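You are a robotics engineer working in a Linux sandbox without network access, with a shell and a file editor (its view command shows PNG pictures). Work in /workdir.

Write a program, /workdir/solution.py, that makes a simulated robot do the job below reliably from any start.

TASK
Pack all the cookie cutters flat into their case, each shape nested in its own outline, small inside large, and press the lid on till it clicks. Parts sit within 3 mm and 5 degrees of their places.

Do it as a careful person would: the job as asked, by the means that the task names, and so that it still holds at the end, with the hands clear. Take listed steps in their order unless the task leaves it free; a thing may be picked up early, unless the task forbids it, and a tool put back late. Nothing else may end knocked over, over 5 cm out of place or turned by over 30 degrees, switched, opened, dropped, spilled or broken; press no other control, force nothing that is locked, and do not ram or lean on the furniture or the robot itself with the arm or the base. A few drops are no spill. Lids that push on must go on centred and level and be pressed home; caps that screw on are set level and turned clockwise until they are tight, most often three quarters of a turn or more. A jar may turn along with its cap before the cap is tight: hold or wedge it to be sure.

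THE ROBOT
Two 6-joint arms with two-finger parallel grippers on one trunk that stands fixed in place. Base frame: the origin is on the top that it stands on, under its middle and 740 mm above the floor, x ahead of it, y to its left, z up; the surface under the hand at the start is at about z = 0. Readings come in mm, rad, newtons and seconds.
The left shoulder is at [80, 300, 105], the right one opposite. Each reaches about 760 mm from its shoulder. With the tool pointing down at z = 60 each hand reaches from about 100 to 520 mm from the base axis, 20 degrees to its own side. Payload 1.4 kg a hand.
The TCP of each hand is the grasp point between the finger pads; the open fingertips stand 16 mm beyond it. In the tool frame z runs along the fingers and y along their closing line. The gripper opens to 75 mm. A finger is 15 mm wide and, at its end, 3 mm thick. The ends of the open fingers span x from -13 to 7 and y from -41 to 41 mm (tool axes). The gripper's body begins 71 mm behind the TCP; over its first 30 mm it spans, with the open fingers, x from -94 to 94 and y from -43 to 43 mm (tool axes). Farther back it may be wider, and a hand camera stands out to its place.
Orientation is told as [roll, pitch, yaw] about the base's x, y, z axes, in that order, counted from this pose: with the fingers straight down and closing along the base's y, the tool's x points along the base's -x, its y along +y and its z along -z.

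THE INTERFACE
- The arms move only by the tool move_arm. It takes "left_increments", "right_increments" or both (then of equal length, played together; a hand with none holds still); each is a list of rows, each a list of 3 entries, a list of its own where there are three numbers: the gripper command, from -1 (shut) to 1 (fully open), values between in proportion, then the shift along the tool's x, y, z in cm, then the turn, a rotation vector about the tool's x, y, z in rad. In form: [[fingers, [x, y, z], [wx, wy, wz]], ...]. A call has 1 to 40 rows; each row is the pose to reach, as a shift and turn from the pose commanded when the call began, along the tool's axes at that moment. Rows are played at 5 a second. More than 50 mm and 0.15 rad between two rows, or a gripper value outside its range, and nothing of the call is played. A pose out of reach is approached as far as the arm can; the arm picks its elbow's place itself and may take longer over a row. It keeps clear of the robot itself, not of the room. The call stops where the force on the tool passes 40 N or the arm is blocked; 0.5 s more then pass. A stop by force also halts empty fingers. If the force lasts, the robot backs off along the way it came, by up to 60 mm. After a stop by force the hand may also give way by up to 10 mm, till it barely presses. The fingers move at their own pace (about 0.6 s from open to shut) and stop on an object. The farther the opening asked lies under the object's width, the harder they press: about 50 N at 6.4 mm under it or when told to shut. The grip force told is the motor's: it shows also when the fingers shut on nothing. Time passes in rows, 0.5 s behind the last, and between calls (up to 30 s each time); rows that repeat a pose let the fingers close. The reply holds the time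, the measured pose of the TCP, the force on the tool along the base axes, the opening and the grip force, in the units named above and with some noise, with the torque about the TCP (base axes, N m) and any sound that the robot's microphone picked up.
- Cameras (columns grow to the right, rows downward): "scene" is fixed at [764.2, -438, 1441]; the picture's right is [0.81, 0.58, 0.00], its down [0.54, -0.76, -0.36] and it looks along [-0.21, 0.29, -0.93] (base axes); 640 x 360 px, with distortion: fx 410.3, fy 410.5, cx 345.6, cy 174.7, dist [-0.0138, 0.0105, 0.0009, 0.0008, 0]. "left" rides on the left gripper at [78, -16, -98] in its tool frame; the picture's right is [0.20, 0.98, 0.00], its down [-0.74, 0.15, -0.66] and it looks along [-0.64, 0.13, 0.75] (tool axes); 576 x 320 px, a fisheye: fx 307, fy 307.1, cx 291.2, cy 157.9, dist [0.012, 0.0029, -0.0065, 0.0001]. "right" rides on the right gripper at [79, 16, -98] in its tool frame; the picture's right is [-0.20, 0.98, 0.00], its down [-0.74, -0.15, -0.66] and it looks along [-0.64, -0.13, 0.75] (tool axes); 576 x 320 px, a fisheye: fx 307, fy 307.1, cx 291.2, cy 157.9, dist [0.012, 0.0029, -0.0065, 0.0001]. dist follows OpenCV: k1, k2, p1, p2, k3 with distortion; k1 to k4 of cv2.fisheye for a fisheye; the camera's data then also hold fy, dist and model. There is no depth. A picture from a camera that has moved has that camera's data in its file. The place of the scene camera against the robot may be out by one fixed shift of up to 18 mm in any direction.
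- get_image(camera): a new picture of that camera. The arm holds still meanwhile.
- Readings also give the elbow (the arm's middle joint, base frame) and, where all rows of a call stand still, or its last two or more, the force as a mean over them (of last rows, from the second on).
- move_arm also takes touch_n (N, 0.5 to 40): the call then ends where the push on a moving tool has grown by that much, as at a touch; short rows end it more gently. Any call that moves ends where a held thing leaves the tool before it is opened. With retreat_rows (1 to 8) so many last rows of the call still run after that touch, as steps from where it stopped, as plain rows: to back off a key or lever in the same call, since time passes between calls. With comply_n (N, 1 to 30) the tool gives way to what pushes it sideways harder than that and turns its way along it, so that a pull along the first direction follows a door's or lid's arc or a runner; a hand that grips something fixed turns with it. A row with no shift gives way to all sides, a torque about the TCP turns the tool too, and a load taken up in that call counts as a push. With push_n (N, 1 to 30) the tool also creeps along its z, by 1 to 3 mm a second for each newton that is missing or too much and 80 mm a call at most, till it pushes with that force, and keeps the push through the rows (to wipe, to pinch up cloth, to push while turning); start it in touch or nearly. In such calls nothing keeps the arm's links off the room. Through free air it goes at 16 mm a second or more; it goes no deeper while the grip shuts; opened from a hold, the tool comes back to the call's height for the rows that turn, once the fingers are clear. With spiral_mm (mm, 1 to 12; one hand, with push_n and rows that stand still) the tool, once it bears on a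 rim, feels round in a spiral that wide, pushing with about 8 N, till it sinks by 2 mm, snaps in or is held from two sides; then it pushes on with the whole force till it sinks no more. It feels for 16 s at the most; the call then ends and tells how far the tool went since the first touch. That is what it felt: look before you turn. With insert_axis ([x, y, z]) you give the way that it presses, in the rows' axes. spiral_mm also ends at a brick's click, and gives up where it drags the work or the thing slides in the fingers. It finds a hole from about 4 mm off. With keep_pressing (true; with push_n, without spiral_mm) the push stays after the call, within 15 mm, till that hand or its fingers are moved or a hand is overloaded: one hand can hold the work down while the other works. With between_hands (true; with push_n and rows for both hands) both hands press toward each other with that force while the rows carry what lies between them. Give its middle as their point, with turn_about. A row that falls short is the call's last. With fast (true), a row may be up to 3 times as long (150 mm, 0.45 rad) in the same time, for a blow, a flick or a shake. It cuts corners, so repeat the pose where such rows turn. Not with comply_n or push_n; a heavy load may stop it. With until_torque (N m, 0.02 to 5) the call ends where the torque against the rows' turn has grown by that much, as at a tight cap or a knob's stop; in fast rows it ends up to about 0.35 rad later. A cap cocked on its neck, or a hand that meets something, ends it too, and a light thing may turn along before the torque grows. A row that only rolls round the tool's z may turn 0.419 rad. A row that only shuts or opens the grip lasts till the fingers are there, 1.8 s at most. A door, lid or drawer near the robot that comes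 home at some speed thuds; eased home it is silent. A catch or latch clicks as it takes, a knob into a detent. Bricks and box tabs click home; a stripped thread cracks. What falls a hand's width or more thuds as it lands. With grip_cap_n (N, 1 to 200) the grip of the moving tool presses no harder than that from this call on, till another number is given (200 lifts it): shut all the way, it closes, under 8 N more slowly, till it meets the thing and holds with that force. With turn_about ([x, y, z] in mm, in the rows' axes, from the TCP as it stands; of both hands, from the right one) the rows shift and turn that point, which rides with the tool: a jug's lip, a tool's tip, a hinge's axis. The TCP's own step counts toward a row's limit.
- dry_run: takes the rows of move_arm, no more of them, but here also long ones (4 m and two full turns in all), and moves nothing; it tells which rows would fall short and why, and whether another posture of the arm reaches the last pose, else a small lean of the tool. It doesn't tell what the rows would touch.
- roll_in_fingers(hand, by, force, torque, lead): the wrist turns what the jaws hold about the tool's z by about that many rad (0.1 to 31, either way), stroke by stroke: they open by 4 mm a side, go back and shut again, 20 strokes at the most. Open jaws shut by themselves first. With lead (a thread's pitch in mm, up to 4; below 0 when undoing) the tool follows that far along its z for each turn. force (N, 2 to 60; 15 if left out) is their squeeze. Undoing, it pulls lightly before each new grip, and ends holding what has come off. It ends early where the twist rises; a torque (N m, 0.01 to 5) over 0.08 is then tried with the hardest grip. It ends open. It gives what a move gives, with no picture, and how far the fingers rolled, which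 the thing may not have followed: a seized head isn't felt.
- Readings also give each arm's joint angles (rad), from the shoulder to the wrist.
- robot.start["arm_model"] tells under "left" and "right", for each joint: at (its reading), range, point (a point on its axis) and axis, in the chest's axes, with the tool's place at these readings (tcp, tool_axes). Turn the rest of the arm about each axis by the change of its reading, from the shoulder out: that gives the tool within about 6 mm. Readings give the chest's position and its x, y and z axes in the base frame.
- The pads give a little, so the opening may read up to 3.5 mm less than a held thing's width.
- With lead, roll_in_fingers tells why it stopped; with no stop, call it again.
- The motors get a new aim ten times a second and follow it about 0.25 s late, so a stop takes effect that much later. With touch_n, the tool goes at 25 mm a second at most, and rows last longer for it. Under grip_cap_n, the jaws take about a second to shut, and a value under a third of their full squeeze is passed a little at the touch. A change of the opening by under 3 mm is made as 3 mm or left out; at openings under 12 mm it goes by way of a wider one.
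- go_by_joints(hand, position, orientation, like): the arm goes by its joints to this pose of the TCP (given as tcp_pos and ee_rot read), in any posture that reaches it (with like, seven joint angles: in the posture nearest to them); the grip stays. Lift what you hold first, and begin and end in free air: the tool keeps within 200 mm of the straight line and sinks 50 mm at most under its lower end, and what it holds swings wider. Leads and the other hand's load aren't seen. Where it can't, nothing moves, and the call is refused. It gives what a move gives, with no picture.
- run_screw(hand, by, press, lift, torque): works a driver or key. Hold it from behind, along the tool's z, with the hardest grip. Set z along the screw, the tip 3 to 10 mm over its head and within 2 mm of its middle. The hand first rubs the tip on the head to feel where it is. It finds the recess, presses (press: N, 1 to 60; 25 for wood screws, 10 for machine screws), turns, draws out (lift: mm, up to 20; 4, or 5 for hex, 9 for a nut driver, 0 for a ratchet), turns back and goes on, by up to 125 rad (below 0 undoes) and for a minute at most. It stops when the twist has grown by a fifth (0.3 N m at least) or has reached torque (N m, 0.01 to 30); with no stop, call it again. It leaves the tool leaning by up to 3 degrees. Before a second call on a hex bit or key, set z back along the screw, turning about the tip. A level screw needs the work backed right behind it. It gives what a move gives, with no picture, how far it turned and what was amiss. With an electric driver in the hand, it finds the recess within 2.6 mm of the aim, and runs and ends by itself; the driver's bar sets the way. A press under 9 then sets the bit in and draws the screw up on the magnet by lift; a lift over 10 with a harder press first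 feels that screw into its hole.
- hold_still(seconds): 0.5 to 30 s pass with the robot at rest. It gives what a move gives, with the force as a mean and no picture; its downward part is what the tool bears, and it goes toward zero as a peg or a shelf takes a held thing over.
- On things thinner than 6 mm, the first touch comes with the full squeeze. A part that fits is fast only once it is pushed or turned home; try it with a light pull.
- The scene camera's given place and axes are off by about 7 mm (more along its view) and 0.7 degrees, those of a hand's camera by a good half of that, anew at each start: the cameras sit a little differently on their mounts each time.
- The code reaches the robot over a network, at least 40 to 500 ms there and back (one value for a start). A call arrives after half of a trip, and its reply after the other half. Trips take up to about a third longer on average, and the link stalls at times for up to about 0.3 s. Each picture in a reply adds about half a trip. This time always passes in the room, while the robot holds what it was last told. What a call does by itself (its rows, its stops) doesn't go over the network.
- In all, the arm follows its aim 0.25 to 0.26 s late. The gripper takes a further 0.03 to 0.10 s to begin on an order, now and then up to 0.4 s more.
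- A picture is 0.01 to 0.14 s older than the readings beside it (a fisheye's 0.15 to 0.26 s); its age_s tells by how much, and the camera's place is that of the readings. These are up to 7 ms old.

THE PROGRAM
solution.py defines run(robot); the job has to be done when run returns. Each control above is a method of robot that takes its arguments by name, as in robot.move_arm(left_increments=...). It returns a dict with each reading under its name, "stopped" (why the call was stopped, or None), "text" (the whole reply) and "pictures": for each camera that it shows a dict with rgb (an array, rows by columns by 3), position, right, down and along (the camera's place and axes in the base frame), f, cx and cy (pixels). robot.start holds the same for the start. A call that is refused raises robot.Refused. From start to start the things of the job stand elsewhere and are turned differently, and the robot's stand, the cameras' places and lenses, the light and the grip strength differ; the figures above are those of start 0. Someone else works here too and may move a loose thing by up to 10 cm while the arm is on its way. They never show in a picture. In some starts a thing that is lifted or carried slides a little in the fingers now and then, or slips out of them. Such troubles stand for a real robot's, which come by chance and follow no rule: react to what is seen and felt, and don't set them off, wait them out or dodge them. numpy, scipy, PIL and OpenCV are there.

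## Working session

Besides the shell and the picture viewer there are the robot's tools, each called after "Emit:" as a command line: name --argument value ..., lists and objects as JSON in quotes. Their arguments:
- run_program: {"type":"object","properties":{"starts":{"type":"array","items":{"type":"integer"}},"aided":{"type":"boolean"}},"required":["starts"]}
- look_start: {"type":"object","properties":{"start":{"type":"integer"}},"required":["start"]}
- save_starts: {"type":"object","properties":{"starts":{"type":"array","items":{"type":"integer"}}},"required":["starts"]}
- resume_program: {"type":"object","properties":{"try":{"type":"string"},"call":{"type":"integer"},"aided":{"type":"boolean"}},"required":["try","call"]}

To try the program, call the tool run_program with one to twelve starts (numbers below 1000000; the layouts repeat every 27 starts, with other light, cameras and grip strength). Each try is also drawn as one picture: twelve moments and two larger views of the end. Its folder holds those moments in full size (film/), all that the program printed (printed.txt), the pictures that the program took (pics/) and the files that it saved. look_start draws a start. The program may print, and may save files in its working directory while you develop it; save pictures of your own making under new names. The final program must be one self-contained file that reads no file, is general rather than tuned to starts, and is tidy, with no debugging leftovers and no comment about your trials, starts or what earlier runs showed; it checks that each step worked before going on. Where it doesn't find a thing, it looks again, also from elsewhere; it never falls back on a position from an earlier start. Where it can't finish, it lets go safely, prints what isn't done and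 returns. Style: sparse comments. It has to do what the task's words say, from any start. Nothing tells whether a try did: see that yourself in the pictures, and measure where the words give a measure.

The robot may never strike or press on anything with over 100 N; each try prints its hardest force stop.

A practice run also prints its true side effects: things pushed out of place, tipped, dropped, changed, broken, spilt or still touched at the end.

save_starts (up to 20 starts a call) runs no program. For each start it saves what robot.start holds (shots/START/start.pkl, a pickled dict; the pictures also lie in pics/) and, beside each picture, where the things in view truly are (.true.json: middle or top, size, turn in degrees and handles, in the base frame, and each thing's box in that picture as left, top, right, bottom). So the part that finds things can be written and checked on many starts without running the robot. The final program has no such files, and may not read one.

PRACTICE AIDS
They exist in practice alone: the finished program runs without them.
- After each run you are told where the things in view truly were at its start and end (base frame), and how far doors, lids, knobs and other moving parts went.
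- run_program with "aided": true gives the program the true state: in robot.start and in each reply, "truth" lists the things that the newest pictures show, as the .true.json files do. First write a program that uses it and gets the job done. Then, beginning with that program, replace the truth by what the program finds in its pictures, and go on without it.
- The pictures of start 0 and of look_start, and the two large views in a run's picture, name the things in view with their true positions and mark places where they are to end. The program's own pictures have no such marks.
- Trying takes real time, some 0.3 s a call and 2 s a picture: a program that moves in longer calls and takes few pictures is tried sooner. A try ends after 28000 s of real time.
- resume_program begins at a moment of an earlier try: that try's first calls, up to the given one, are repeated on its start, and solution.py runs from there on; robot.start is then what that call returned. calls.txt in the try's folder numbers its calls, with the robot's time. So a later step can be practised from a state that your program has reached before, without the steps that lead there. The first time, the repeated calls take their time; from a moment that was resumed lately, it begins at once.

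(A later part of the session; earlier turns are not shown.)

```bash
cd /workdir && cat src/70_hand.py && cat src/62_plan.py
```

```text
# ---------------------------------------------------------------- seeing and handling

ROUGH = (8, 8, 6, 4, 3, 2, 2)


class Worker:
    """One arm at work, with what it knows of the table. The other arm stays parked."""

    def __init__(self, robot):
        self.robot, self.arm, self.idle = robot, Arm(robot, 'left'), Arm(robot, 'right')
        self.table = Table((self.arm, self.idle))
        self.main = self.plan = self.goal = self.held = self.sight = None
        self.held_width = self.attempts = self.setbacks = 0
        self.dropped_at = np.zeros(3)

    @property
    def grasp(self):
        """The held thing in the tool's frame; sight has it in the camera's."""
        return self.arm.mount() @ self.sight

    def survey(self, picture=None):
        picture = picture or self.robot.get_image(camera='scene')['pictures']['scene']
        self.table.update(View(picture), np.vstack([POLE] + [arm.balls(arm.q) for arm in (self.arm, self.idle)]))
        if isinstance(self.held, Lid):
            self.table.lid = None
        log('survey', ' '.join(f'{c.level}{(c.shape or "")[:2]}' for c in self.table.loose), self.table.shift())  #D

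    def fold(self, arm, goal):
        arm.anchor()
        if not arm.follow([arm.angles(blend(arm.tool(), goal, s)) for s in np.linspace(0, 1, 6)[1:]]):
            print(f'The {arm.side} arm did not fold all the way.')

    def prepare(self):
        """Folds both arms out of the view, chooses the one nearer to the case and calibrates it there."""
        table = self.table
        if self.main is None:
            self.survey(self.robot.start['pictures']['scene'])
            for radius in (210, 170):
                for arm in (self.arm, self.idle):
                    self.fold(arm, arm.folded(radius))
                self.survey()
                if table.case is not None:
                    break
            else:
                raise Trouble('the case was not found')
            at = table.case[:3, 3]
            self.arm, self.idle = sorted((self.arm, self.idle), key=lambda arm: norm(arm.chain.base - at))
            self.main = self.arm
            self.fold(self.idle, self.idle.parked())
        self.calibrate()

    def calibrate(self):
        """Looks at the case from three sides, which tells how the arm's readings and the scene camera are off."""
        table, told = self.table, self.table.case
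        self.plan = Planner(self.arm, self.idle, table)
        self.find_case(fresh=True)
        for roll in (1.3, -1.3):
            if self.go_to_first(self.plan.viewpoints(apply(table.case, (0, 0, CASE_FLOOR)), [roll], [85, 110])):
                self.see_case(self.look(), wide=True)
        table.trust['case'] = 1
        self.stand_back(0)
        place, share = table.top.case
        if share > .5 and norm((place - told)[:2, 3]) > 35:
            told = place
        log('SHIFT', (table.case - told)[:2, 3], share, (table.case - place)[:2, 3])  #D
        table.shift_by((table.case - told)[:2, 3])
        table.trust['case'] = .68
        self.survey()
        self.stand_back(1)

    def change_arms(self):
        if not self.go_to_first([self.arm.parked(), self.arm.folded(175), self.arm.folded(210)]):
            raise Trouble('the arm could not be folded')
        self.arm, self.idle = self.idle, self.arm
        self.calibrate()

    def nearer_to_idle(self, thing):
        at = thing.place[:2, 3]
        return self.arm is self.main and norm(at - self.idle.chain.base[:2]) < norm(at - self.arm.chain.base[:2])

    def move(self, path, **options):
        if not self.arm.follow(path, **options):
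            raise Trouble('the arm was stopped')

    def travel(self, path):
        self.move(path)
        self.arm.anchor()

    def climb(self):
        """Goes up to the travel height; after a stop, by a way that the robot agrees to."""
        arm = self.arm
        for path in self.plan.escapes(arm.q):
            if arm.sure or not path or not arm.objection(path):
                break
        else:
            path = self.plan.climb(arm.q)
        if path:
            self.move(path, step=18)
        if not arm.sure:
            arm.anchor()

    def way_to(self, q, onward=()):
        """A clear way to the joint angles that the robot has agreed to, or None."""
        if not self.arm.sure:
            self.climb()
        self.goal = self.arm.tool(([q] + list(onward))[-1])
        for path in itertools.islice(self.plan.routes(self.arm.q, q), 12):
            objection = self.arm.objection(path + list(onward))
            if objection != 'way':
                return None if objection else path
        return None

    def go_to_first(self, poses):
        for q in map(self.arm.angles, poses[:16]):
            path = self.arm.chain.margin(q) > 0 and self.way_to(q)
            if path:
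                self.travel(path)
                return True
        return False

    def go_and_look(self, target, attempt, **options):
        """Takes a picture of a point, from a different side at each attempt."""
        rolls = [(0, .8, -.8, 1.6, -1.6), (.8, 1.6), (-.8, -1.6), (0,)][attempt % 4]
        if self.held is None:
            self.arm.opening = 75.
        if not self.go_to_first(self.plan.viewpoints(target, rolls, **options)):
            self.go_to_first(self.plan.viewpoints(target))
        return self.look()

    def stand_back(self, attempt):
        """Takes a scene picture with the arm out of the way, to one side or the other."""
        swings = np.linspace(-1.2, 1.2, 9)
        poses = [raised(self.arm.folded(200, swing), 10) for swing in swings]
        costs = [3 * self.plan.rate(T, 75) for T in poses] + swings * (-1) ** attempt
        poses = [poses[k] for k in np.argsort(costs) if costs[k] < np.inf]
        if poses and not self.go_to_first(poses) and self.held is None:
            self.arm.jump(self.arm.angles(raised(poses[0], 40)))
        self.survey()

    def look(self):
        return self.arm.look(empty=self.held is None)

    def contents(self, case):
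        return [(cutter.body, case @ cutter.place) for nest in self.table.nests.values() for cutter in nest[-1:]]

    def load_in_view(self):
        return [] if self.held is None else [(self.held.body, self.sight)]

    def see_case(self, view, wide=False, fresh=False):
        """The case in the camera's frame, or None."""
        body, start = case_body(), inv(self.arm.camera()) @ self.table.case

        def fit_from(T, slide, reaches=ROUGH):
            T = view.slide(body, T, slide, self.load_in_view() + self.contents(T)) if slide else T
            return view.fit(body, T, (15, 15, 15, .08, .08, .1), reaches, self.load_in_view() + self.contents(T))

        fit = fit_from(start, 0)
        if fresh or not fit.good(.62, 60):
            turns = np.arange(4) * PI / 2 if wide and not any(self.table.nests.values()) else [0]
            starts = [start @ flat(0, 0, turn + more) for turn in turns for more in ((0, .14, -.14) if wide else [0])]
            fit = best_fit([fit_from(T, 80 if wide else 40) for T in starts] + [fit], 50)
            if wide and not fit.good(.62, 60):
                starts = [pose(unit(start[:3, 3]) * farther) @ T for T in starts for farther in (-34, -17, 0, 17, 34)]
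                fit = best_fit([fit_from(T, 80, (14, 11) + ROUGH) for T in starts] + [fit], 50)
        log('case', fit.share, fit.count, twist(inv(start) @ fit.place) * [1, 1, 1, 1e3, 1e3, 1e3], quiet=True)  #D
        if not fit.good(.5, 50):
            return None
        self.table.case, self.table.trust['case'] = self.arm.learn('case', fit, fresh), .68
        return fit.place

    def find_case(self, fresh=False):
        for attempt in range(5):
            view = self.go_and_look(apply(self.table.case, (0, 0, CASE_FLOOR)), attempt, heights=(110, 150))
            if self.see_case(view, True, fresh) is not None:
                return
            self.table.trust['case'] = .35
            self.stand_back(attempt)
        raise Trouble('the case was not found')

    def match_cutter(self, view, level, near, radius, foot):
        """The best fit and shape for a cutter of that size on the table or, with a foot over 0, on a thing."""
        table, camera = self.table, self.arm.camera()
        case = inv(camera) @ table.case
        others = (self.contents(case) if foot else []) + [(case_body(), case)]
        packed = [(table.case @ c.place)[:2, 3] for nest in table.nests.values() for c in nest if c.level == level]

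        def covers(xy):
            if not foot:
                return table.covers(xy, 6)
            return sum((norm(xy - at) < 34 - NEST_STEP * level for at in packed), ~table.covers(xy, 45)) > 0

        def best(starts, spread):
            fits = [(view.fit(cutter_body(shape, level), inv(camera) @ T, spread, others=others), shape)
                    for shape, T in starts]
            return max(fits, key=lambda f: f[0].share * (f[0].count > 30), default=(Fit(None, 0, 0, None), None))

        guesses = view.guess_cutters(camera, level, table.missing(level), near, radius, foot, covers)
        fit, shape = best(guesses[:6], (8, 8, 5, .04, .04, .2))
        if guesses and not fit.good(.72):
            tilts = [pose(HEIGHT * UP + z * UP, np.r_[turn, 0]) @ pose(-HEIGHT * UP)
                     for z in (5, 18) for turn in np.vstack([[0, 0], circle(.33, 6)])]
            guesses = [(shape, T @ tilt) for shape, T in guesses[:3] for tilt in tilts]
            fit, shape = best(guesses, (10, 10, 10, .2, .2, .2))
        if not fit.good(.72):
            guesses = view.guess_leaning(camera, level, table.missing(level), near, radius, foot)
            fit, shape = best(guesses[:16], (10, 10, 10, .2, .2, .2))
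        log('spot', level, near, foot, shape, fit.share, fit.count)  #D
        return fit, shape

    def spot_cutter(self, view, level, near, radius):
        """The cutter of that size that shows around a point, or None. The table takes note of it."""
        table = self.table
        for foot in (0., CASE_RIDGE)[:1 + table.covers(near, radius)]:
            fit, shape = self.match_cutter(view, level, near, radius, foot)
            if fit.good(.72) and norm(fit.place[:3, 3]) < 400:
                break
        else:
            return None
        cutter = Cutter(level, None, shape)
        self.note(cutter, fit, fresh=True)
        if cutter.on_side and apply(inv(cutter.place), self.dropped_at)[2] > HEIGHT / 2:
            cutter.swap_ends()  # both ends look alike; it has most likely toppled away from where it fell
        for old in [c for c in table.loose if c.level == level]:
            if old.shape == shape or norm((old.place - cutter.place)[:2, 3]) < 40:
                table.loose.remove(old)
                if not old.shape and not foot:
                    table.refine_shift((cutter.place - old.place)[:2, 3])
        table.loose.append(cutter)
        return cutter

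    def note(self, cutter, fit, fresh=False):
        place = self.arm.camera() @ fit.place
        if abs(place[2, 3]) < 10 + 5 * fresh and tilt_of(place) < .08 and not self.table.covers(place[:2, 3]):
            self.arm.learn('thing', fit, fresh)
            place = self.arm.camera() @ fit.place
        cutter.place = levelled(place, place[2, 3]) if tilt_of(place) < .06 else place

    def see_again(self, cutter):
        """Measures a cutter anew. If it stays too dark under the lowered hand, the look from above has to do."""
        view, back = self.look(), inv(self.arm.camera())
        others = self.contents(back @ self.table.case) + [(case_body(), back @ self.table.case)]
        for slide in (False, True):
            start = view.slide(cutter.body, back @ cutter.place, 30) if slide else back @ cutter.place
            fit = view.fit(cutter.body, start, (8, 8, 6, .04, .04, .1), ROUGH, others)
            log('again', fit.share, fit.count, twist(inv(back @ cutter.place) @ fit.place) * [1, 1, 1, 1e3, 1e3, 1e3], quiet=True)  #D
            if fit.good(.62 if slide else .7):
                return self.note(cutter, fit)
        if self.setbacks < 2 or (self.arm.tool() @ PAD - cutter.place)[2, 3] > HEIGHT + 10:
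            trouble, cutter.shape = Trouble(f'the {cutter} is not where it was'), None
            raise trouble

    def see_held(self, view, case=None, known=True):
        """Measures how the thing sits in the fingers. A faint picture does not overrule a known pose."""
        body, start = self.held.body, self.sight
        others = [] if case is None else self.contents(case) + [(case_body(), case)]
        fit = view.fit(body, start, (4, 4, 4, .08, .08, .1), ROUGH, others)
        if not fit.good(.78):
            pad = inv(self.arm.mount()) @ PAD
            starts = [view.slide(body, pad @ pose(turn=(0, turn, 0)) @ inv(pad) @ start, 30)
                      for turn in (0, .2, -.2, .4, -.4)]
            slides = [flat(0, 0, turn, 6) for turn in (0, .08, -.08)]
            if self.held.shape == 'lid':
                slides += [pose(5 * UP, np.r_[turn, 0]) for turn in circle(.2, 8)]
            starts += [pad @ slide @ inv(pad) @ start for slide in slides]
            for _ in range(2):
                fit = best_fit([view.fit(body, T, (8, 8, 8, .2, .2, .2), ROUGH, others) for T in starts] + [fit])
                starts = [fit.place]
            steady = view.fit(body, start, (.1, .1, .1, .002, .002, .002), (2, 2), others)
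            log('steady', steady.share, fit.share, quiet=True)  #D
            if known and steady.share > max(fit.share - .17, .3):
                return
        log('held', fit.share, fit.count, twist(inv(start) @ fit.place) * [1, 1, 1, 1e3, 1e3, 1e3], quiet=True)  #D
        if not fit.good(.55):
            raise Trouble(f'the {self.held} does not show in the fingers')
        self.sight = fit.place
        self.plan.carry(self.held, self.grasp)

    def holds(self):
        """Whether the thing is still in the fingers."""
        if self.held_width > 20 and self.arm.width < 8:
            return False
        try:
            self.see_held(self.look())
        except Trouble:
            return self.arm.width > 8
        return True

    def hover(self, thing, grips):
        """Goes to just over the first grip that has a clear way, and returns that grip or None."""
        for grip in grips:
            goal = self.arm.angles(thing.place @ inv(grip.open) @ grip.back)
            path = self.way_to(self.plan.lifted(goal, 34), [goal])
            if path:
                log('pick', str(thing), thing.place[:3, 3], 'cost', grip.cost, 'q', goal * 1000, 'tilt', tilt_of(inv(grip.open) @ DOWN), grip.opening)  #D
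                self.arm.opening = grip.opening
                self.travel(path)
                return grip
        return None

    def approach(self, thing, grip):
        """The joint angles at which the hovering tool comes down. For a far cutter the elbow stays as it is."""
        arm, goal = self.arm, thing.place @ inv(grip.open) @ grip.back
< truncated lines 303-887 >
...avel_height - self.lowest(q)
        return [q] + [self.lifted(q, h) for h in np.linspace(0, rise, int(rise / 12) + 2)[1:]] if rise > 2 else [q]

    def escapes(self, q):
        """Ways up to the travel height: straight, or else after a step away from the robot's own parts."""
        yield self.climb(q)[1:]
        for distance in (8, 16, 30):
            steps = [self.arm.angles(flat(*xy) @ self.arm.tool(q)) for xy in circle(distance, 8)]
            steps.sort(key=self.clearance, reverse=True)
            yield from (self.climb(step) for step in steps[:5] if self.arm.chain.margin(step) > 0)

    def across(self, stops):
        """Joint angles that pass through the stops and stay level between them."""
        for a, b in zip(stops, stops[1:]):
            low = self.lowest(a), self.lowest(b)
            for s in np.linspace(0, 1, int(np.abs(b - a).max() / .1) + 2)[1:]:
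                q = a + s * (b - a)
                yield self.lifted(q, low[0] + s * (low[1] - low[0]) - self.lowest(q)) if s < 1 else q

    def routes(self, start, goal):
        """Clear ways up, across and down; those that keep over the table come first."""
        up, down, spare = self.climb(start), self.climb(goal)[::-1], []
        allowed = 10 + max(self.overhang(self.points(self.arm.tool(q), 75)[0]) for q in (start, goal))
        least = min(0, self.clearance(up[-1]) - 3, self.clearance(down[0]) - 3)
        for between in itertools.chain([[]], self.detours(up[-1], down[0])):
            path, overhang = [], 0
            for q in self.across([up[-1]] + between + [down[0]]):
                X, want = self.points(self.arm.tool(q), 75)
                path.append(q)
                overhang = max(overhang, self.overhang(X))
                if self.arm.chain.margin(q) < 0 or self.clear_of_robot(q, X, want) < least:
                    break
            else:
                if overhang < allowed:
                    yield up[1:] + path + down[1:]
                else:
                    spare.append((overhang, up[1:] + path + down[1:]))
        yield from (path for _, path in sorted(spare, key=lambda way: way[0]))

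    def detours(self, a, b):
        """Stops for ways that keep nearer to the arm's foot or farther from it. A lid goes edge first, and tilted."""
        base, rolls, tilts = self.arm.chain.base[:2], (0, 1.5, -1.5), (0,)
        if self.with_lid:
            x, y = (self.load[1] - self.load[0])[:2]
            rolls, tilts = wrap(np.arctan2(y, x), PI / 2) + np.array([0, 1, -1]) * PI / 2, (0, .3, .55)
        for tilt, z, radius, roll in itertools.product(tilts, (85, 130, 180, 250), (240, 160, 145, 130, 330), rolls):
            stops = [self.arm.angles(hand_pose(*base + radius * unit_at(q[0]), z, q[0], tilt, roll)) for q in (a, b)]
            if self.arm.chain.margin(stops[0]) > 0 and self.lowest(stops[0]) > self.travel_height - 8:
                yield stops

    def viewpoints(self, target, rolls=(0, .8, -.8, 1.6, -1.6), heights=(70, 105, 150, 200)):
        """Poses from which the camera has a point in open view, the better ones first."""
        swing, found = self.polar(target[:2])[0], []
        for roll, tilt, z, gaze in itertools.product(rolls, (0, .25, .5, .75, .95, -.3), heights, (.47, .62)):
            T = hand_pose(0, 0, z, swing, tilt, roll)
            eye, ray = apply(T, self.arm.seat[:3, 3]), T[:3, :3] @ [-np.sin(gaze), 0, np.cos(gaze)]
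            distance = (target[2] - eye[2]) / ray[2]
            T[:2, 3] += (target - eye - distance * ray)[:2]
            if 0 < distance < 350:
                slant = max(np.arccos(-ray[2]) - .5, 0)
                at_rim = apply(inv(self.table.case), target + ray * (CASE_RIM - target[2]) / ray[2])
                walled = ramp(CASE_HALF - np.abs(at_rim[:2]).max(), -25, 0)
                found.append(((distance / 150) ** 2 + 2 * slant + 2 * walled + .4 * abs(roll) + .7 * abs(tilt), T))
        found = [(cost + self.rate(T, 75), T) for cost, T in found]
        return [T for cost, T in sorted(found, key=lambda f: f[0]) if cost < np.inf]

    def picks(self, cutter, place):
        """Grips across a cutter, the best first. Those that do not suit its pocket cost over 50."""
        tilts = np.array([-.6, -.45, -.3, -.15, 0, .15, .3, .42, .54, .64, .72, .79])
        if tilt_of(place) > 1:
            tilts = -np.array([.8, 1, 1.2, 1.4, 1.6])

        def costs(rate, at):
            skip = self.table.under(cutter, at)
            return np.array([[rate(at @ T @ hand_pose(0, 0, GRIP_HEIGHT, 0, tilt), min(width + 14, 75), skip)
                              for tilt in tilts] for T, width in spans(cutter.shape, cutter.level)])

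        pick = costs(self.rate_in_view, place) + 2 * np.abs(tilts)
        put = costs(self.rate_fine, self.table.case @ self.table.seat(cutter.shape))
        put += np.where(np.abs(tilts - .04) < .52, 3 * np.abs(tilts + .1) + (tilts > .5), np.inf)
        kinds = len(put) // SYMMETRY[cutter.shape]
        cost = pick + np.minimum([put[k % kinds::kinds].min(0) for k in range(len(put))], 50)
        found = []
        for k, j in np.argwhere(np.isfinite(cost)):
            T, width = spans(cutter.shape, cutter.level)[k]
            found.append(Grip(cost[k, j], inv(T @ hand_pose(0, 0, GRIP_HEIGHT, 0, tilts[j])), width, width + 16))
        return best_first(found)

    def pinches(self, cutter):
        """Grips on one wall: from above, or for a far cutter with one finger over the other, which tips it up."""
        place, found = raised(cutter.place, max(-cutter.place[2, 3], 0)), []
        swing, lean, skip = self.polar(place[:2, 3])[0], tilt_of(place), self.table.under(cutter, place)
        for (wall, thick), side in itertools.product(bites(cutter.shape, cutter.level), (-1, 1)):
            for more_upright, tilt in itertools.product(np.arange(0, min(lean, .9) + .15, .3), (0, .3, .5, .7, -.3)):
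                turn, opening = more_upright * unit(np.cross(UP, (place @ wall)[2, :3])), 14 + 14 * more_upright
                T, shut = (wall @ pose((thick / 2, 0, GRIP_HEIGHT + 2), w) @ hand_pose(0, 0, 0, side * PI / 2, tilt)
                           for w in (turn, turn * [1, 0, 0]))
                cost = self.rate_in_view(place @ T, opening, skip) + thick / 2 - (place @ T)[2, 3] / 10
                cost += 2 * (more_upright + abs(tilt))
                found.append(Grip(cost, inv(T), thick, opening, inv(shut)))
            if abs(wrap(yaw_of(place @ wall) - swing)) > .9 or lean > .3:
                continue
            for tilt, roll in itertools.product(np.arange(.78, 1.26, .04), (0, .25)):
                sin, cos, height = np.sin(tilt), np.cos(tilt), 2.5 + 6 * roll
                depth = (HEIGHT - height) * cos - thick * sin
                opening = (HEIGHT - height) * sin + (thick + 8) * cos + 2.5
                T = pose(turn=(0, -tilt, 0)) @ DOWN @ flat(0, 0, side * (PI / 2 - roll))
                tips = apply(T, [(-1, way * opening / 2, 16) for way in (-1, 1)])
                foot, T = wall @ pose(height * UP), pose(-tips[tips[:, 2].argmin()]) @ T
                q = self.arm.angles(place @ foot @ T)
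                cost = self.rate(raised(place @ foot @ T, 5), opening, skip) + 80 / np.clip(depth, 1, 10)
                cost += 2 * tilt + 6 * roll + abs(q[5] - self.arm.q[5]) / 2 + 200 * max(.62 - q[2], 0)
                shut = wall @ pose((thick / 2, 0, HEIGHT + 16 - depth)) @ DOWN @ flat(0, 0, side * PI / 2)
                back = inv(T) @ pose((-8, 0, 6), (0, .04, 0)) @ T
                found.append(Grip(cost, inv(foot @ T), thick, opening, inv(shut), back, foot))
        return best_first(found)

    def straddles(self, cutter):
        """Grips on both rims of a cutter that lies on its side."""
        top, found = np.arctan2(cutter.place[2, 1], cutter.place[2, 0]), []
        radius = norm(dense(cutter.outline, 8)).min() - 7
        for turn, side, lean, room in itertools.product(np.arange(-4, 5) * .25, (-1, 1), (0, .3, -.3), (30, 18)):
            T, shut = (flat(0, 0, top + turn, HEIGHT / 2) @ pose((radius, 0, 0), (0, angle - PI / 2, 0))
                       @ flat(0, 0, side * PI / 2) @ inv(PAD) for angle in (lean, 0))
            cost = self.rate(cutter.place @ T, HEIGHT + room, [cutter]) + 2 * abs(turn) + 8 * abs(lean) + 40 / room
            found.append(Grip(cost, inv(T), HEIGHT, HEIGHT + room, inv(shut)))
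        return best_first(found)

    def shoves(self, cutter):
        """Pushes toward a freer spot, told like grips: the cutter's old place as the tool has it before and after."""
        at, found = apply(cutter.place, HEIGHT / 2 * UP)[:2], []
        for heading in np.arange(16) * PI / 8:
            way = unit_at(heading)
            lane = np.c_[at + np.outer(np.linspace(0, 60, 5), way), np.zeros(5)]
            rooms = self.table.room(lane, [cutter, 'table']), self.foot_room(lane), self.tall_room(lane)
            room = np.min(rooms, 0) - cutter.radius
            if room[1:].min() < min(room[0], 5) or room[-1] < 15 or self.overhang(lane + 60 * np.r_[way, 0]) > 0:
                continue
            for yaw, tilt, flip in itertools.product(np.arange(8) * PI / 4, (.1, .4, .7), (0, PI)):
                T = hand_pose(*at - (cutter.radius + 12) * way, 12, yaw, tilt, heading - yaw + flip)
                end = flat(*72 * way) @ T
                cost = self.rate(T, 20) + 2 * tilt + 200 / room[-1] + self.polar(lane[-1, :2])[1] / 200
                if cost < np.inf:
                    cost += self.rate(end, 20, [cutter])
                    found.append(Grip(cost, inv(T) @ cutter.place, 0, 20, inv(end) @ cutter.place))
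        return best_first(found)

    def lid_seats(self, tool):
        """The costs of putting the lid on in each of its four turns, with the tool at that pose on the lid."""
        seats = [self.table.case @ flat(0, 0, k * PI / 2, CASE_RIM) @ tool for k in range(4)]
        return np.array([max(self.rate(raised(T, rise), 32) for rise in (-10, 22)) for T in seats])

    def knob_grips(self, place):
        """Grips across the knob, the best first. Those that do not suit the case cost over 50."""
        swing, found = self.polar(place[:2, 3])[0] - yaw_of(place), []
        for roll, tilt in itertools.product(np.arange(-5, 6) * .3, (0, .15, .3, .42, .52, .62, .72, .8)):
            T = hand_pose(0, 0, KNOB_FOOT + 3, swing + roll, tilt) @ pose((0, 0, 8 - 4 * tilt))
            cost = self.rate(place @ T, 60, ['knob'], .07) + 4 * tilt + .3 * abs(roll)
            if cost < np.inf:
                cost += min(self.lid_seats(T).min() / 2, 50) if tilt < .36 else 50
            found.append(Grip(cost, inv(T), 2 * KNOB_RADIUS, 60))
        return best_first(found)

    def knob_pinches(self, place, firm):
        """Grips that slide in along the fingers, aslant over a far knob. The flatter they are, the less they hold."""
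        swing, found = self.polar(place[:2, 3])[0] - yaw_of(place), []
        # cost, lean, roll, offset to the side, depth past the middle, width in the grip
        ways = ([(0, 1.05, .3, 0, 5, 32), (.7, 1.15, .5, 0, 5, 31), (3, 1.2, .65, 0, 5, 28), (5, 1.25, .8, 0, 5, 26),
                 (8, 1.28, .95, 0, 5, 23)] if firm else
                [(0, 1.31, 1.1, 3, 5, 20), (2, 1.32, 1.3, 9, 1, 17), (6, 1.32, 1.3, 9, -3, 16),
                 (12, 1.32, PI / 2, 0, -7, 15), (17, 1.32, PI / 2, 0, -11, 15)])
        for (cost, tilt, roll, aside, depth, width), side, turn in itertools.product(ways, (-1, 1), (0, .12, .24)):
            T = (flat(0, 0, swing - side * turn, KNOB_FOOT + 4) @ pose((0, -side * aside, 0), (0, -tilt, 0))
                 @ DOWN @ flat(0, 0, side * roll, depth - 16))
            opening = np.interp(roll, (.95, PI / 2), (46, 26))
            doubt = pose(np.r_[-4 * (tilt > 1.3) * unit_at(swing), max(-place[2, 3], 0) + 3])
            cost += self.rate(place @ doubt @ T, opening, ['lid'], .025) + turn
            found.append(Grip(cost, inv(T), width, opening, back=pose(-32 * UP)))
        return best_first(found)

    def slide_room(self, places):
        """The room that the lid keeps as it slides through these places; 0 if it nears a thing or the table's edge."""
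        swept = [apply(T, np.c_[Lid.outline, np.zeros(len(Lid.outline))]) for T in places]
        first, room = (self.table.room(X, ['lid', 'table']).min() for X in (swept[0], np.vstack(swept)))
        clear = room > min(first - 2, 14) and self.overhang(np.vstack(swept)) < self.overhang(swept[0]) + 5
        return max(room, 5) * clear

    def lane(self, place, grip):
        """Shifts that slide the pinched lid nearer, if possible straight in at first; or None."""
        base, (swing, reach), found = self.arm.chain.base[:2], self.polar(place[:2, 3]), []
        turns, radii = np.arange(-15, 16) * .06, np.arange(reach - 30, 450, -25)
        for turn, radius, (a, b) in itertools.product(turns, radii, ((1, 2), (2, 1))):
            stops = [(reach + s ** a * (radius - reach), s ** b * turn) for s in np.linspace(0, 1, 15)]
            places = [flat(*base + r * unit_at(swing + angle), yaw_of(place) + angle) for r, angle in stops]
            room = self.slide_room(places)
            if room:
                found.append((60 / room + abs(turn) + 2 * a + max(radius, 490) / 25 + 3 * (radius > 630), places[1:]))
        for _, places in sorted(found, key=lambda f: f[0]):
            if all(self.rate(raised(T, 3) @ inv(grip.shut), grip.width, ['lid'], 0) < np.inf for T in places):
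                return [T @ inv(place) for T in places]
        return None

    def lid_pushes(self, place):
        """Tool poses that push a far lid by a side, toward this arm or into the other's reach; the best first."""
        def distance(place):
            return min(self.polar(place[:2, 3])[1], max(norm(place[:2, 3] - self.idle.chain.base[:2]), 735) + 10)

        def tool(spot, clear):
            swing, reach = self.polar(spot[:2, 3])
            side, tilt = np.sign(np.sin(yaw_of(spot) - swing)), np.interp(reach, (500, 700, 758), (.05, .8, 1.12))
            return (flat(*spot[:2, 3], swing, 5) @ pose((0, -side * (6 + clear), 0), (0, -tilt, 0))
                    @ DOWN @ flat(0, 0, side * PI / 2, -16))

        strokes = []
        for face, lever in itertools.product(np.arange(4) * PI / 2, (-86, -65, -40, 0, 40, 65, 86)):
            spot, places = flat(0, 0, face) @ flat(-LID_HALF, lever), [place]
            for _ in range(9):
                places = places + [places[-1] @ flat(*10 * unit_at(face), -10 * lever / 125 ** 2)]
                strokes.append((distance(places[-1]) + len(places) / 2, places, spot))
        for left, places, spot in sorted(strokes, key=lambda stroke: stroke[0]):
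            if left < distance(place) - 7 and self.slide_room(places):
                poses = [tool(place @ spot, 16)] + [tool(T @ spot, -6) for T in places]
                if all(self.rate(raised(T, 3), 0, ['lid'] * (k > 0), .025) < np.inf for k, T in enumerate(poses)):
                    yield poses, places[-1]
```

```bash
cd /workdir && sed -n '295,520p' src/70_hand.py
```

```text
                self.arm.opening = grip.opening
                self.travel(path)
                return grip
        return None

    def approach(self, thing, grip):
        """The joint angles at which the hovering tool comes down. For a far cutter the elbow stays as it is."""
        arm, goal = self.arm, thing.place @ inv(grip.open) @ grip.back
        if grip.foot is None:
            return arm.angles(goal)
        tip = grip.open @ grip.foot
        return arm.q + arm.turns_for(tip, goal @ tip, -arm.miss(tip, goal @ tip)[:3])

    def reach(self, thing, grips, see):
        """Sets the open fingers about a thing. grips() plans for its place, and see() measures that anew."""
        arm, plan = self.arm, self.plan
        for attempt in range(2):
            grip = self.hover(thing, grips())
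            if grip is None:
                return None
            see(thing)
            goal = self.approach(thing, grip)
            off = norm((arm.tool() - arm.tool(goal))[:2, 3])
            if arm.chain.margin(goal) > .018 and off < (30 if grip.foot is None else 7 + 8 * attempt):
                break
        else:
            raise Trouble(f'the {thing} is not where it was')
        if off > 8:
            self.move([plan.lifted(goal, 34)], step=12)
        self.move([plan.lifted(goal, rise) for rise in (28, 19, 10, 0)], step=12)
        see(thing)
        tolerance = np.array([2, 2, 1.2, .05, .05, 1 if thing.shape in ('round', 'lid') else .06])
        if grip.foot is not None:
            arrived = self.creep(thing, grip)
        elif grip.back[2, 3]:
            arm.trim(inv(grip.back) @ grip.open, thing.place, tolerance * [3, 1.5, 2, 2, 2, 2], 2)
            arrived = self.glide(thing.place @ inv(grip.open), -grip.back[2, 3])
        else:
            log('at grasp', arm.miss(grip.open, thing.place) * [1, 1, 1, 1e3, 1e3, 1e3])  #D
            arm.trim(grip.open, thing.place, tolerance * np.interp(arm.q[2], (.7, .9), (2.4, 1)))
            log('at grasp', arm.miss(grip.open, thing.place) * [1, 1, 1, 1e3, 1e3, 1e3])  #D
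            arrived = norm(arm.miss(grip.open, thing.place) / tolerance) < 2.6
        if not arrived:
            self.back_off(grip)
            raise Trouble(f'the fingers did not get down beside the {thing}')
        return grip

    def creep(self, cutter, grip):
        """Slides the lower fingertip up to the wall: the shoulder bears down while the wrist leans out."""
        arm, tip, order = self.arm, grip.open @ grip.foot, None
        for attempt in range(9):
            foot = cutter.place @ grip.foot
            miss = arm.miss(tip, foot)[:3]
            log('creep', miss, tilt_of(arm.tool() @ DOWN), cutter.place[:3, 3], tilt_of(cutter.place), arm.motor * 1000, (arm.aim - arm.motor) * 1000)  #D
            if miss[0] > -1.6 - .15 * attempt and (miss[2] < 4 or miss[0] > 1.5):
                return miss[2] < 4 and abs(miss[1]) < 4.5
            step = arm.turns_for(tip, foot, -miss * [1, 1, 0])
            if order is None and abs(step[0]) > .0018 and attempt < 3:
                arm.nudge(step * BY_BASE)
            else:
                if order is None:
                    order = arm.motor + arm.friction(arm.drag, BY_SHOULDER, arm.q)
                    order += arm.shoulder_turn(foot, miss[2] + 6)
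                else:
                    order = order + arm.shoulder_turn(foot, .7 * max(miss[2] - 1.5, 0))
                    order += step * min(.8, .025 / abs(step[3])) * (miss[2] < 6)
                if not arm.play(arm.spaced([arm.aim, order], 8, False) + [order] * 2):
                    return False
            self.see_again(cutter)
        return False

    def glide(self, goal, length):
        """Goes along the fingers to a little past the goal; each step makes up for the miss of the one before."""
        arm, lead = self.arm, np.zeros(3)
        elbow = FOREARM_BEND + np.interp(tilt_of(goal @ DOWN), (1.15, 1.3), (.32, .22))
        past = max([0] + [d for d in range(8) if arm.angles(goal @ pose((0, 0, d)))[2] > elbow])
        for ahead in np.linspace(9 - length, past, int((length + past) / 7)):
            stop = goal @ pose((0, 0, ahead))
            self.move([arm.angles(pose(lead) @ stop)], step=6, free=False)
            miss = (stop - arm.tool())[:3, 3]
            log('glide', miss, arm.q[2])  #D
            lead += miss
            lead -= stop[:3, 2] * (lead @ stop[:3, 2]) / 2
        return norm(miss) < 9

    def back_off(self, grip):
        arm = self.arm
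        arm.grip(grip.opening)
        if grip.back[2, 3]:
            self.move([arm.angles(arm.tool() @ grip.back)], step=6, free=False)

    def tip_up(self, cutter, grip):
        """Hooks the upper finger over a far cutter's rim and draws back, so that the wall leans into the fingers."""
        arm, tip, foot = self.arm, grip.open @ grip.foot, cutter.place @ grip.foot
        arm.play([arm.aim + BY_WRIST * (arm.motor - arm.aim + .045)])
        arm.grip(grip.opening - 4 - 6 * np.cos(tilt_of(grip.open @ DOWN)))
        order = arm.motor + .045 * BY_WRIST + arm.friction(arm.drag, -BY_SHOULDER, arm.q) / 2
        arm.play([order])
        for _ in range(3):
            left = 11 + arm.miss(tip, foot)[0]
            if left > 1.5:
                order = order + arm.turns_for(tip, foot, (-min(left, 7), 0, 0)) * (BY_SHOULDER + BY_WRIST)
                arm.play(arm.spaced([arm.aim, order], 5, False) + [order])
        log('tipped', arm.miss(tip, foot)[:3], arm.width)  #D

    def shut(self, thing, grip, force):
        arm = self.arm
        if grip.foot is not None:
            self.tip_up(thing, grip)
        arm.grip(0, grip_cap_n=force)
        log('take', str(thing), grip.width, arm.width, arm.miss(grip.open, thing.place)[:3])  #D
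        if not -7 < arm.width - grip.width < 5:
            self.back_off(grip)
            raise Trouble(f'the fingers missed the {thing}')

    def pick(self, thing, grips, see):
        """Takes a thing, lifts it and looks how it sits. False if there is no way to it."""
        arm, grip = self.arm, self.reach(thing, grips, see)
        if grip is None:
            return False
        self.shut(thing, grip, 200. if thing.shape == 'lid' else 18.)
        self.held, self.sight, self.held_width, self.attempts = thing, inv(arm.mount()) @ grip.shut, arm.width, 0
        self.plan.carry(thing, grip.shut)
        self.table.remove(thing)
        self.climb()
        self.see_held(self.look(), known=False)
        return True

    def shove(self, cutter):
        """Pushes a cutter that no grip gets at to a freer spot. False if there is no way to."""
        arm, push = self.arm, self.hover(cutter, self.plan.shoves(cutter))
        if push is None:
            return False
        start, end = cutter.place @ inv(push.open), cutter.place @ inv(push.shut)
        self.move([self.plan.lifted(arm.angles(start), rise) for rise in (20, 10, 0)], step=12, free=False)
        cutter.place, cutter.shape = end @ push.open, None
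        self.move([arm.angles(blend(start, end, s)) for s in (.25, .5, .75, 1)], step=8, free=False)
        log('shoved', start[:3, 3], arm.tool()[:3, 3])  #D
        self.climb()
        return True

    def let_go(self, rise=34., back=0.):
        """Opens the fingers and lifts them, after drawing them back by that much from under a leaning thing."""
        arm, self.held = self.arm, None
        self.plan.carry()
        arm.grip(arm.width + 14)
        if back:
            self.move([arm.angles(flat(*-back * unit(arm.tool()[:2, 2])) @ arm.tool())], step=6, free=False)
        self.move([self.plan.lifted(arm.q, rise * s) for s in (.3, .6, 1)], step=12)

    def free_places(self, radius):
        """Spots of bare table in easy reach with room for a thing of that radius, and their costs."""
        table, base = self.table, self.main.chain.base[:2]
        xy = base + np.vstack([circle(r, int(r / 6)) for r in range(240, 580, 35)])
        inner = morph(table.top.top, cv2.MORPH_ERODE, 2 * radius + 40)
        xy = xy[inner[cell(xy)] & (norm(xy) > radius + 110) & (xy[:, 0] > base[0])
                & (norm(xy - self.arm.chain.base[:2]) < 580) & (norm(xy - self.idle.tool()[:2, 3]) > radius + 130)]
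        room = table.room(np.c_[xy, np.zeros(len(xy))], ['table']) - radius
        xy, room = xy[room > 18], room[room > 18]
        unseen = ring_mean(~table.bare, 0, radius + 12)[cell(xy)]
        return xy, 40 / room + 8 * unseen + np.abs(norm(xy - base) - 380) / 100

    def lowest_rest(self):
        """The held thing just over the table: level, or else leaning on its edge so that the hand stays clear."""
        tool, P = inv(self.grasp), self.held.outline
        corners = np.vstack([np.c_[P, np.full(len(P), z)] for z in (0, HEIGHT)])
        for lean in np.arange(0, tilt_of(tool @ DOWN) + .01, .1):
            T = pose(turn=lean * unit(np.cross(UP, tool[:3, 2])))
            T = raised(T, -apply(T, corners)[:, 2].min())
            X, want = self.plan.points(T @ tool, self.arm.width + 14)
            height = (want - X[:, 2])[:-len(P)].max() + .5
            if height < 7:
                break
        return raised(T, max(height, 0))

    def set_aside(self, handy):
        """Stands the held thing on a free spot, if possible in a pose that is handy for the next grip."""
        arm, plan, table, thing = self.arm, self.plan, self.table, self.held
        (xy, costs), rest, options = self.free_places(thing.radius), self.lowest_rest(), []
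        costs += norm(xy - arm.tool()[:2, 3]) / 200
        for k in np.argsort(costs)[:40]:
            places = [flat(*xy[k], yaw) @ rest for yaw in np.arange(12) * PI / 6]
            rates = [plan.rate(place @ inv(self.grasp), arm.width + 14) for place in places]
            options += [(costs[k] + rates[j], places[j]) for j in np.argsort(rates)[:3]]
        places = [place for cost, place in sorted(options, key=lambda o: o[0]) if cost < np.inf]
        plan.carry()
        best = list(itertools.islice((place for place in places[:80] if handy(levelled(place))), 1))
        plan.carry(thing, self.grasp)
        for place in best + places[:12]:
            goal = arm.angles(place @ inv(self.grasp))
            path = self.way_to(plan.lifted(goal, 36), [goal])
            if path:
                break
        else:
            raise Trouble(f'there is no free spot for the {thing}')
        log('aside', place[:2, 3], len(best), tilt_of(place), place[2, 3])  #D
        self.travel(path)
        if not self.holds():
            raise Trouble(f'the {thing} has slipped out')
        place = flat(*place[:2, 3], yaw_of(place @ inv(rest))) @ self.lowest_rest()
        goal = arm.angles(place @ inv(self.grasp))
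        self.move([plan.lifted(goal, rise) for rise in (20, 10, 0)], step=10, free=False)
        log('put down', arm.miss(self.grasp, place) * [1, 1, 1, 1e3, 1e3, 1e3])  #D
        if (arm.tool() @ self.grasp - place)[2, 3] > 9:
            table.bare &= norm(GRID - place[:2, 3]) > 60
            raise Trouble(f'the {thing} does not come down on the table')
        table.add(thing, levelled(arm.tool() @ self.grasp))
        self.let_go(back=34 * (abs(self.grasp[1, 2]) > .8))

    def recover(self, attempt):
        """Gets back to a known state after a trouble."""
        arm, table, thing = self.arm, self.table, self.held
        if self.plan is None:
            return
        self.plan.shunned += [] if self.goal is None else [self.goal]
        for cutter in table.loose:
            if cutter.on_side:
                cutter.shape = None
        if thing is not None:
            arm.opening = 0
            arm.play([arm.aim] * 10)
            if not self.holds():
                print(f'The {thing} has slipped out of the fingers.')
                place = levelled(arm.tool() @ self.grasp)
                table.add(thing if thing.shape == 'lid' else Cutter(thing.level, None), place)
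                self.held, self.dropped_at = None, place[:3, 3]
```

View /workdir/pics/nests082.png

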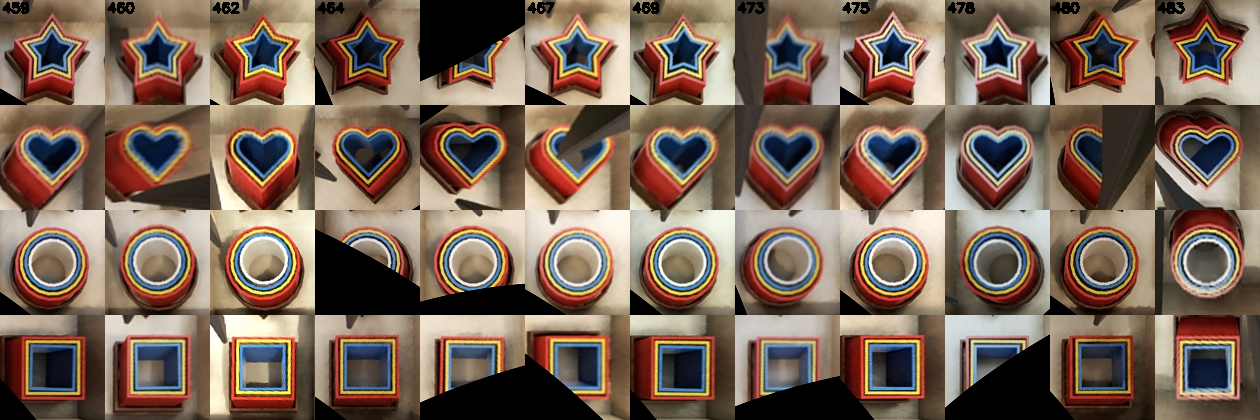

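```bash
cd /workdir; ls src; wc -l src/*; cat dev/m10.py dev/m11.py dev/m17.py dev/build.sh
```

```text
10_head.py
15_log.py
20_parts.py
30_view.py
40_kin.py
50_arm.py
60_table.py
62_plan.py
70_hand.py
75_pack.py
80_lid.py
90_run.py
   124 src/10_head.py
     3 src/15_log.py
   139 src/20_parts.py
   225 src/30_view.py
    67 src/40_kin.py
   340 src/50_arm.py
   107 src/60_table.py
   559 src/62_plan.py
   553 src/70_hand.py
   315 src/75_pack.py
   196 src/80_lid.py
    12 src/90_run.py
  2640 total
LIMIT=330
class Done(BaseException): pass
def dev_main(robot):
    P=Closer(robot)
    P.prepare(); P.table.loose=[]; P.table.list_cutters=lambda spots:None
    fl=P.find_lid
    def find():
        lid=fl(); t=[t for t in P.arm.reply.get('truth',[]) if 'lid' in t['name']]; R=P.plan.polar(lid.place[:2,3])[1]
        log('LIDAT',P.arm.side,lid.place[:2,3],R,np.degrees(wrap(yaw_of(lid.place)-P.plan.polar(lid.place[:2,3])[0],PI/2)),[(x['centre'],x['yaw']) for x in t])
        print(P.arm.side[0],round(R),end=' ')
        if R<640: raise Done
        return lid
    P.find_lid=find
    try: P.persist(P.fetch_lid,5); print('HELD')
    except Done: print('NEAR')
LIMIT=420
def dev_main(robot):
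    robot.start["pictures"]["scene"]=robot.get_image(camera="scene")["pictures"]["scene"]
    P=Closer(robot)
    for shape in POCKETS:
        P.table.nests[shape]=[Cutter(l,P.table.seat(shape),shape) for l in range(3 if shape=='round' else 2,-1,-1)]
    P.table.case=flat(368,-198,-PI/4); P.table.trust['case']=.68
    P.prepare()
    P.persist(P.fetch_lid,5)
    P.table.case=flat(-61,36)@P.table.case@flat(0,0,.45)
    P.arm.state[15:18]=*P.table.case[:2,3],yaw_of(P.table.case)
    log('belief moved')
    P.persist(P.close,12)
    print('done')
LIMIT=260
def dev_main(robot):
    robot.start["pictures"]["scene"]=robot.get_image(camera="scene")["pictures"]["scene"]
    P=Closer(robot)
    P.table.nests['round']=[Cutter(3,P.table.seat('round'),'round')]
    P.table.nests['square']=[Cutter(2,P.table.seat('square'),'square')]
    P.table.case=flat(438,-198,-PI/4); P.table.trust['case']=.68
    P.prepare()
    while not P.table.nests['star']: P.persist(P.pack_next,14)
    print('done')
#!/bin/bash
cd /workdir; cat src/[0-9]*.py > dev/sol.py; cp dev/sol.py solution.py
[ -n "$1" ] && cat "$@" >> solution.py
python3 -m py_compile solution.py
```

```bash
cd /workdir && cat dev/harness.py; cat dev/sheet.py; ls runs/082_start469/pics | grep png | awk -F_ '$1>=860 && $1<=935' | tr '\n' ' '; cat runs/082_start469/printed.txt; cat src/90_run.py; sed -n '520,553p' src/70_hand.py
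```

```text
import pickle, time, traceback
LOG=[]; LIMIT=900
class Spy:
    def __init__(s,robot): s.r=robot; s.start=robot.start; s.Refused=robot.Refused
    def __getattr__(s,name):
        def f(**kw):
            t=time.time()
            if len(LOG)>LIMIT: raise RuntimeError('call limit')
            try: r=getattr(s.r,name)(**kw)
            except s.Refused as e: LOG.append(dict(call=name,kw=kw,refused=str(e))); raise
            k=dict(r)
            if 'pictures' in k: k['pictures']={c:dict(p,rgb=cv2.imencode('.png',np.asarray(p['rgb']))[1]) for c,p in k['pictures'].items()}
            LOG.append(dict(call=name,kw=kw,r=k,dt=time.time()-t))
            if name=='get_image': log('#%d'%len(LOG),kw['camera'])
            return r
        return f
real_run=run
def run(robot):
    t=time.time()
    try: dev_main(Spy(robot))
    except Exception: log(traceback.format_exc()); print(traceback.format_exc()[-200:])
    finally:
        print('calls',len(LOG),'real',round(time.time()-t))
        if True:
            pickle.dump((robot.start,LOG),open('log.pkl','wb')); open('log.txt','w').write('\n'.join(LINES))
import sys,cv2,numpy as np,glob
d=sys.argv[1]; out=sys.argv[2]; ims=[]
for n in sys.argv[3:]:
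    f=glob.glob(f'{d}/pics/{n}_*.png')[0]; im=cv2.resize(cv2.imread(f),(432,240)); cv2.putText(im,n,(4,18),0,.6,(0,255,255),2); ims.append(im)
while len(ims)%3: ims.append(ims[0]*0)
cv2.imwrite(out,np.vstack([np.hstack(ims[k:k+3]) for k in range(0,len(ims),3)]))
862_right.png 866_right.png 870_right.png 874_right.png 879_right.png 881_right.png 902_right.png 906_right.png 908_right.png 922_scene.png 927_right.png 932_right.png 934_right.png Trying again: the small star cutter is not where it was.
Trying again: the arm was stopped.
Trying again: the arm was stopped.
Trying again: the small star cutter is not on its seat.
Trying again: the fingers missed the lid.
Trying again: the fingers missed the lid.
Trying again: the fingers missed the lid.
Trying again: the fingers missed the lid.
Trying again: the fingers did not get down beside the lid.
Trying again: the fingers missed the lid.
Trying again: the fingers missed the lid.
Trying again: the fingers missed the lid.
Trying again: the fingers missed the lid.
Trying again: the fingers missed the lid.
Trying again: the fingers missed the lid.
Not done, as the fingers missed the lid. Not packed: none. The lid is not on.
def run(robot):
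    job = Closer(robot)
    try:
        job.persist(job.prepare, 3)
        job.pack()
        job.persist(job.close, 12)
        print('The cutters are packed and the lid has clicked shut.')
    except Trouble as trouble:
        job.let_go_safely()
        left = [f'{SIZES[level]} {shape}' for level in range(4) for shape in job.table.missing(level)]
        print(f'Not done, as {trouble}. Not packed: {", ".join(left) or "none"}.',
              'The lid has clicked.' if job.clicked else 'The lid is not on.')
                self.held, self.dropped_at = None, place[:3, 3]
                self.plan.carry()
        self.climb()
        if attempt > 2:
            self.stand_back(attempt)
        else:
            self.survey()

    def persist(self, step, tries):
        """Repeats a step that went wrong."""
        for attempt in range(tries):
            try:
                self.setbacks = attempt
                if attempt:
                    self.recover(attempt)
                return step()
            except (Trouble, self.robot.Refused, ValueError, cv2.error) as trouble:
                log('TROUBLE', trouble, '' if isinstance(trouble, Trouble) else __import__('traceback').format_exc())  #D
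                if attempt == tries - 1:
                    raise Trouble(trouble)
                print(f'Trying again: {trouble}.')

    def let_go_safely(self):
        try:
            self.persist(lambda: self.held is None or self.set_aside(lambda place: True), 3)
        except Trouble:
            height = self.table.room(self.plan.points(self.arm.tool(), self.arm.width)[0]).min()
            self.arm.follow([self.plan.lifted(self.arm.q, -height * s) for s in (.3, .6, 1)], step=8, free=False)
            self.arm.grip(75)
            self.held = None
        if self.plan is not None:
            self.arm.follow(self.plan.climb(self.arm.q), step=18)
```

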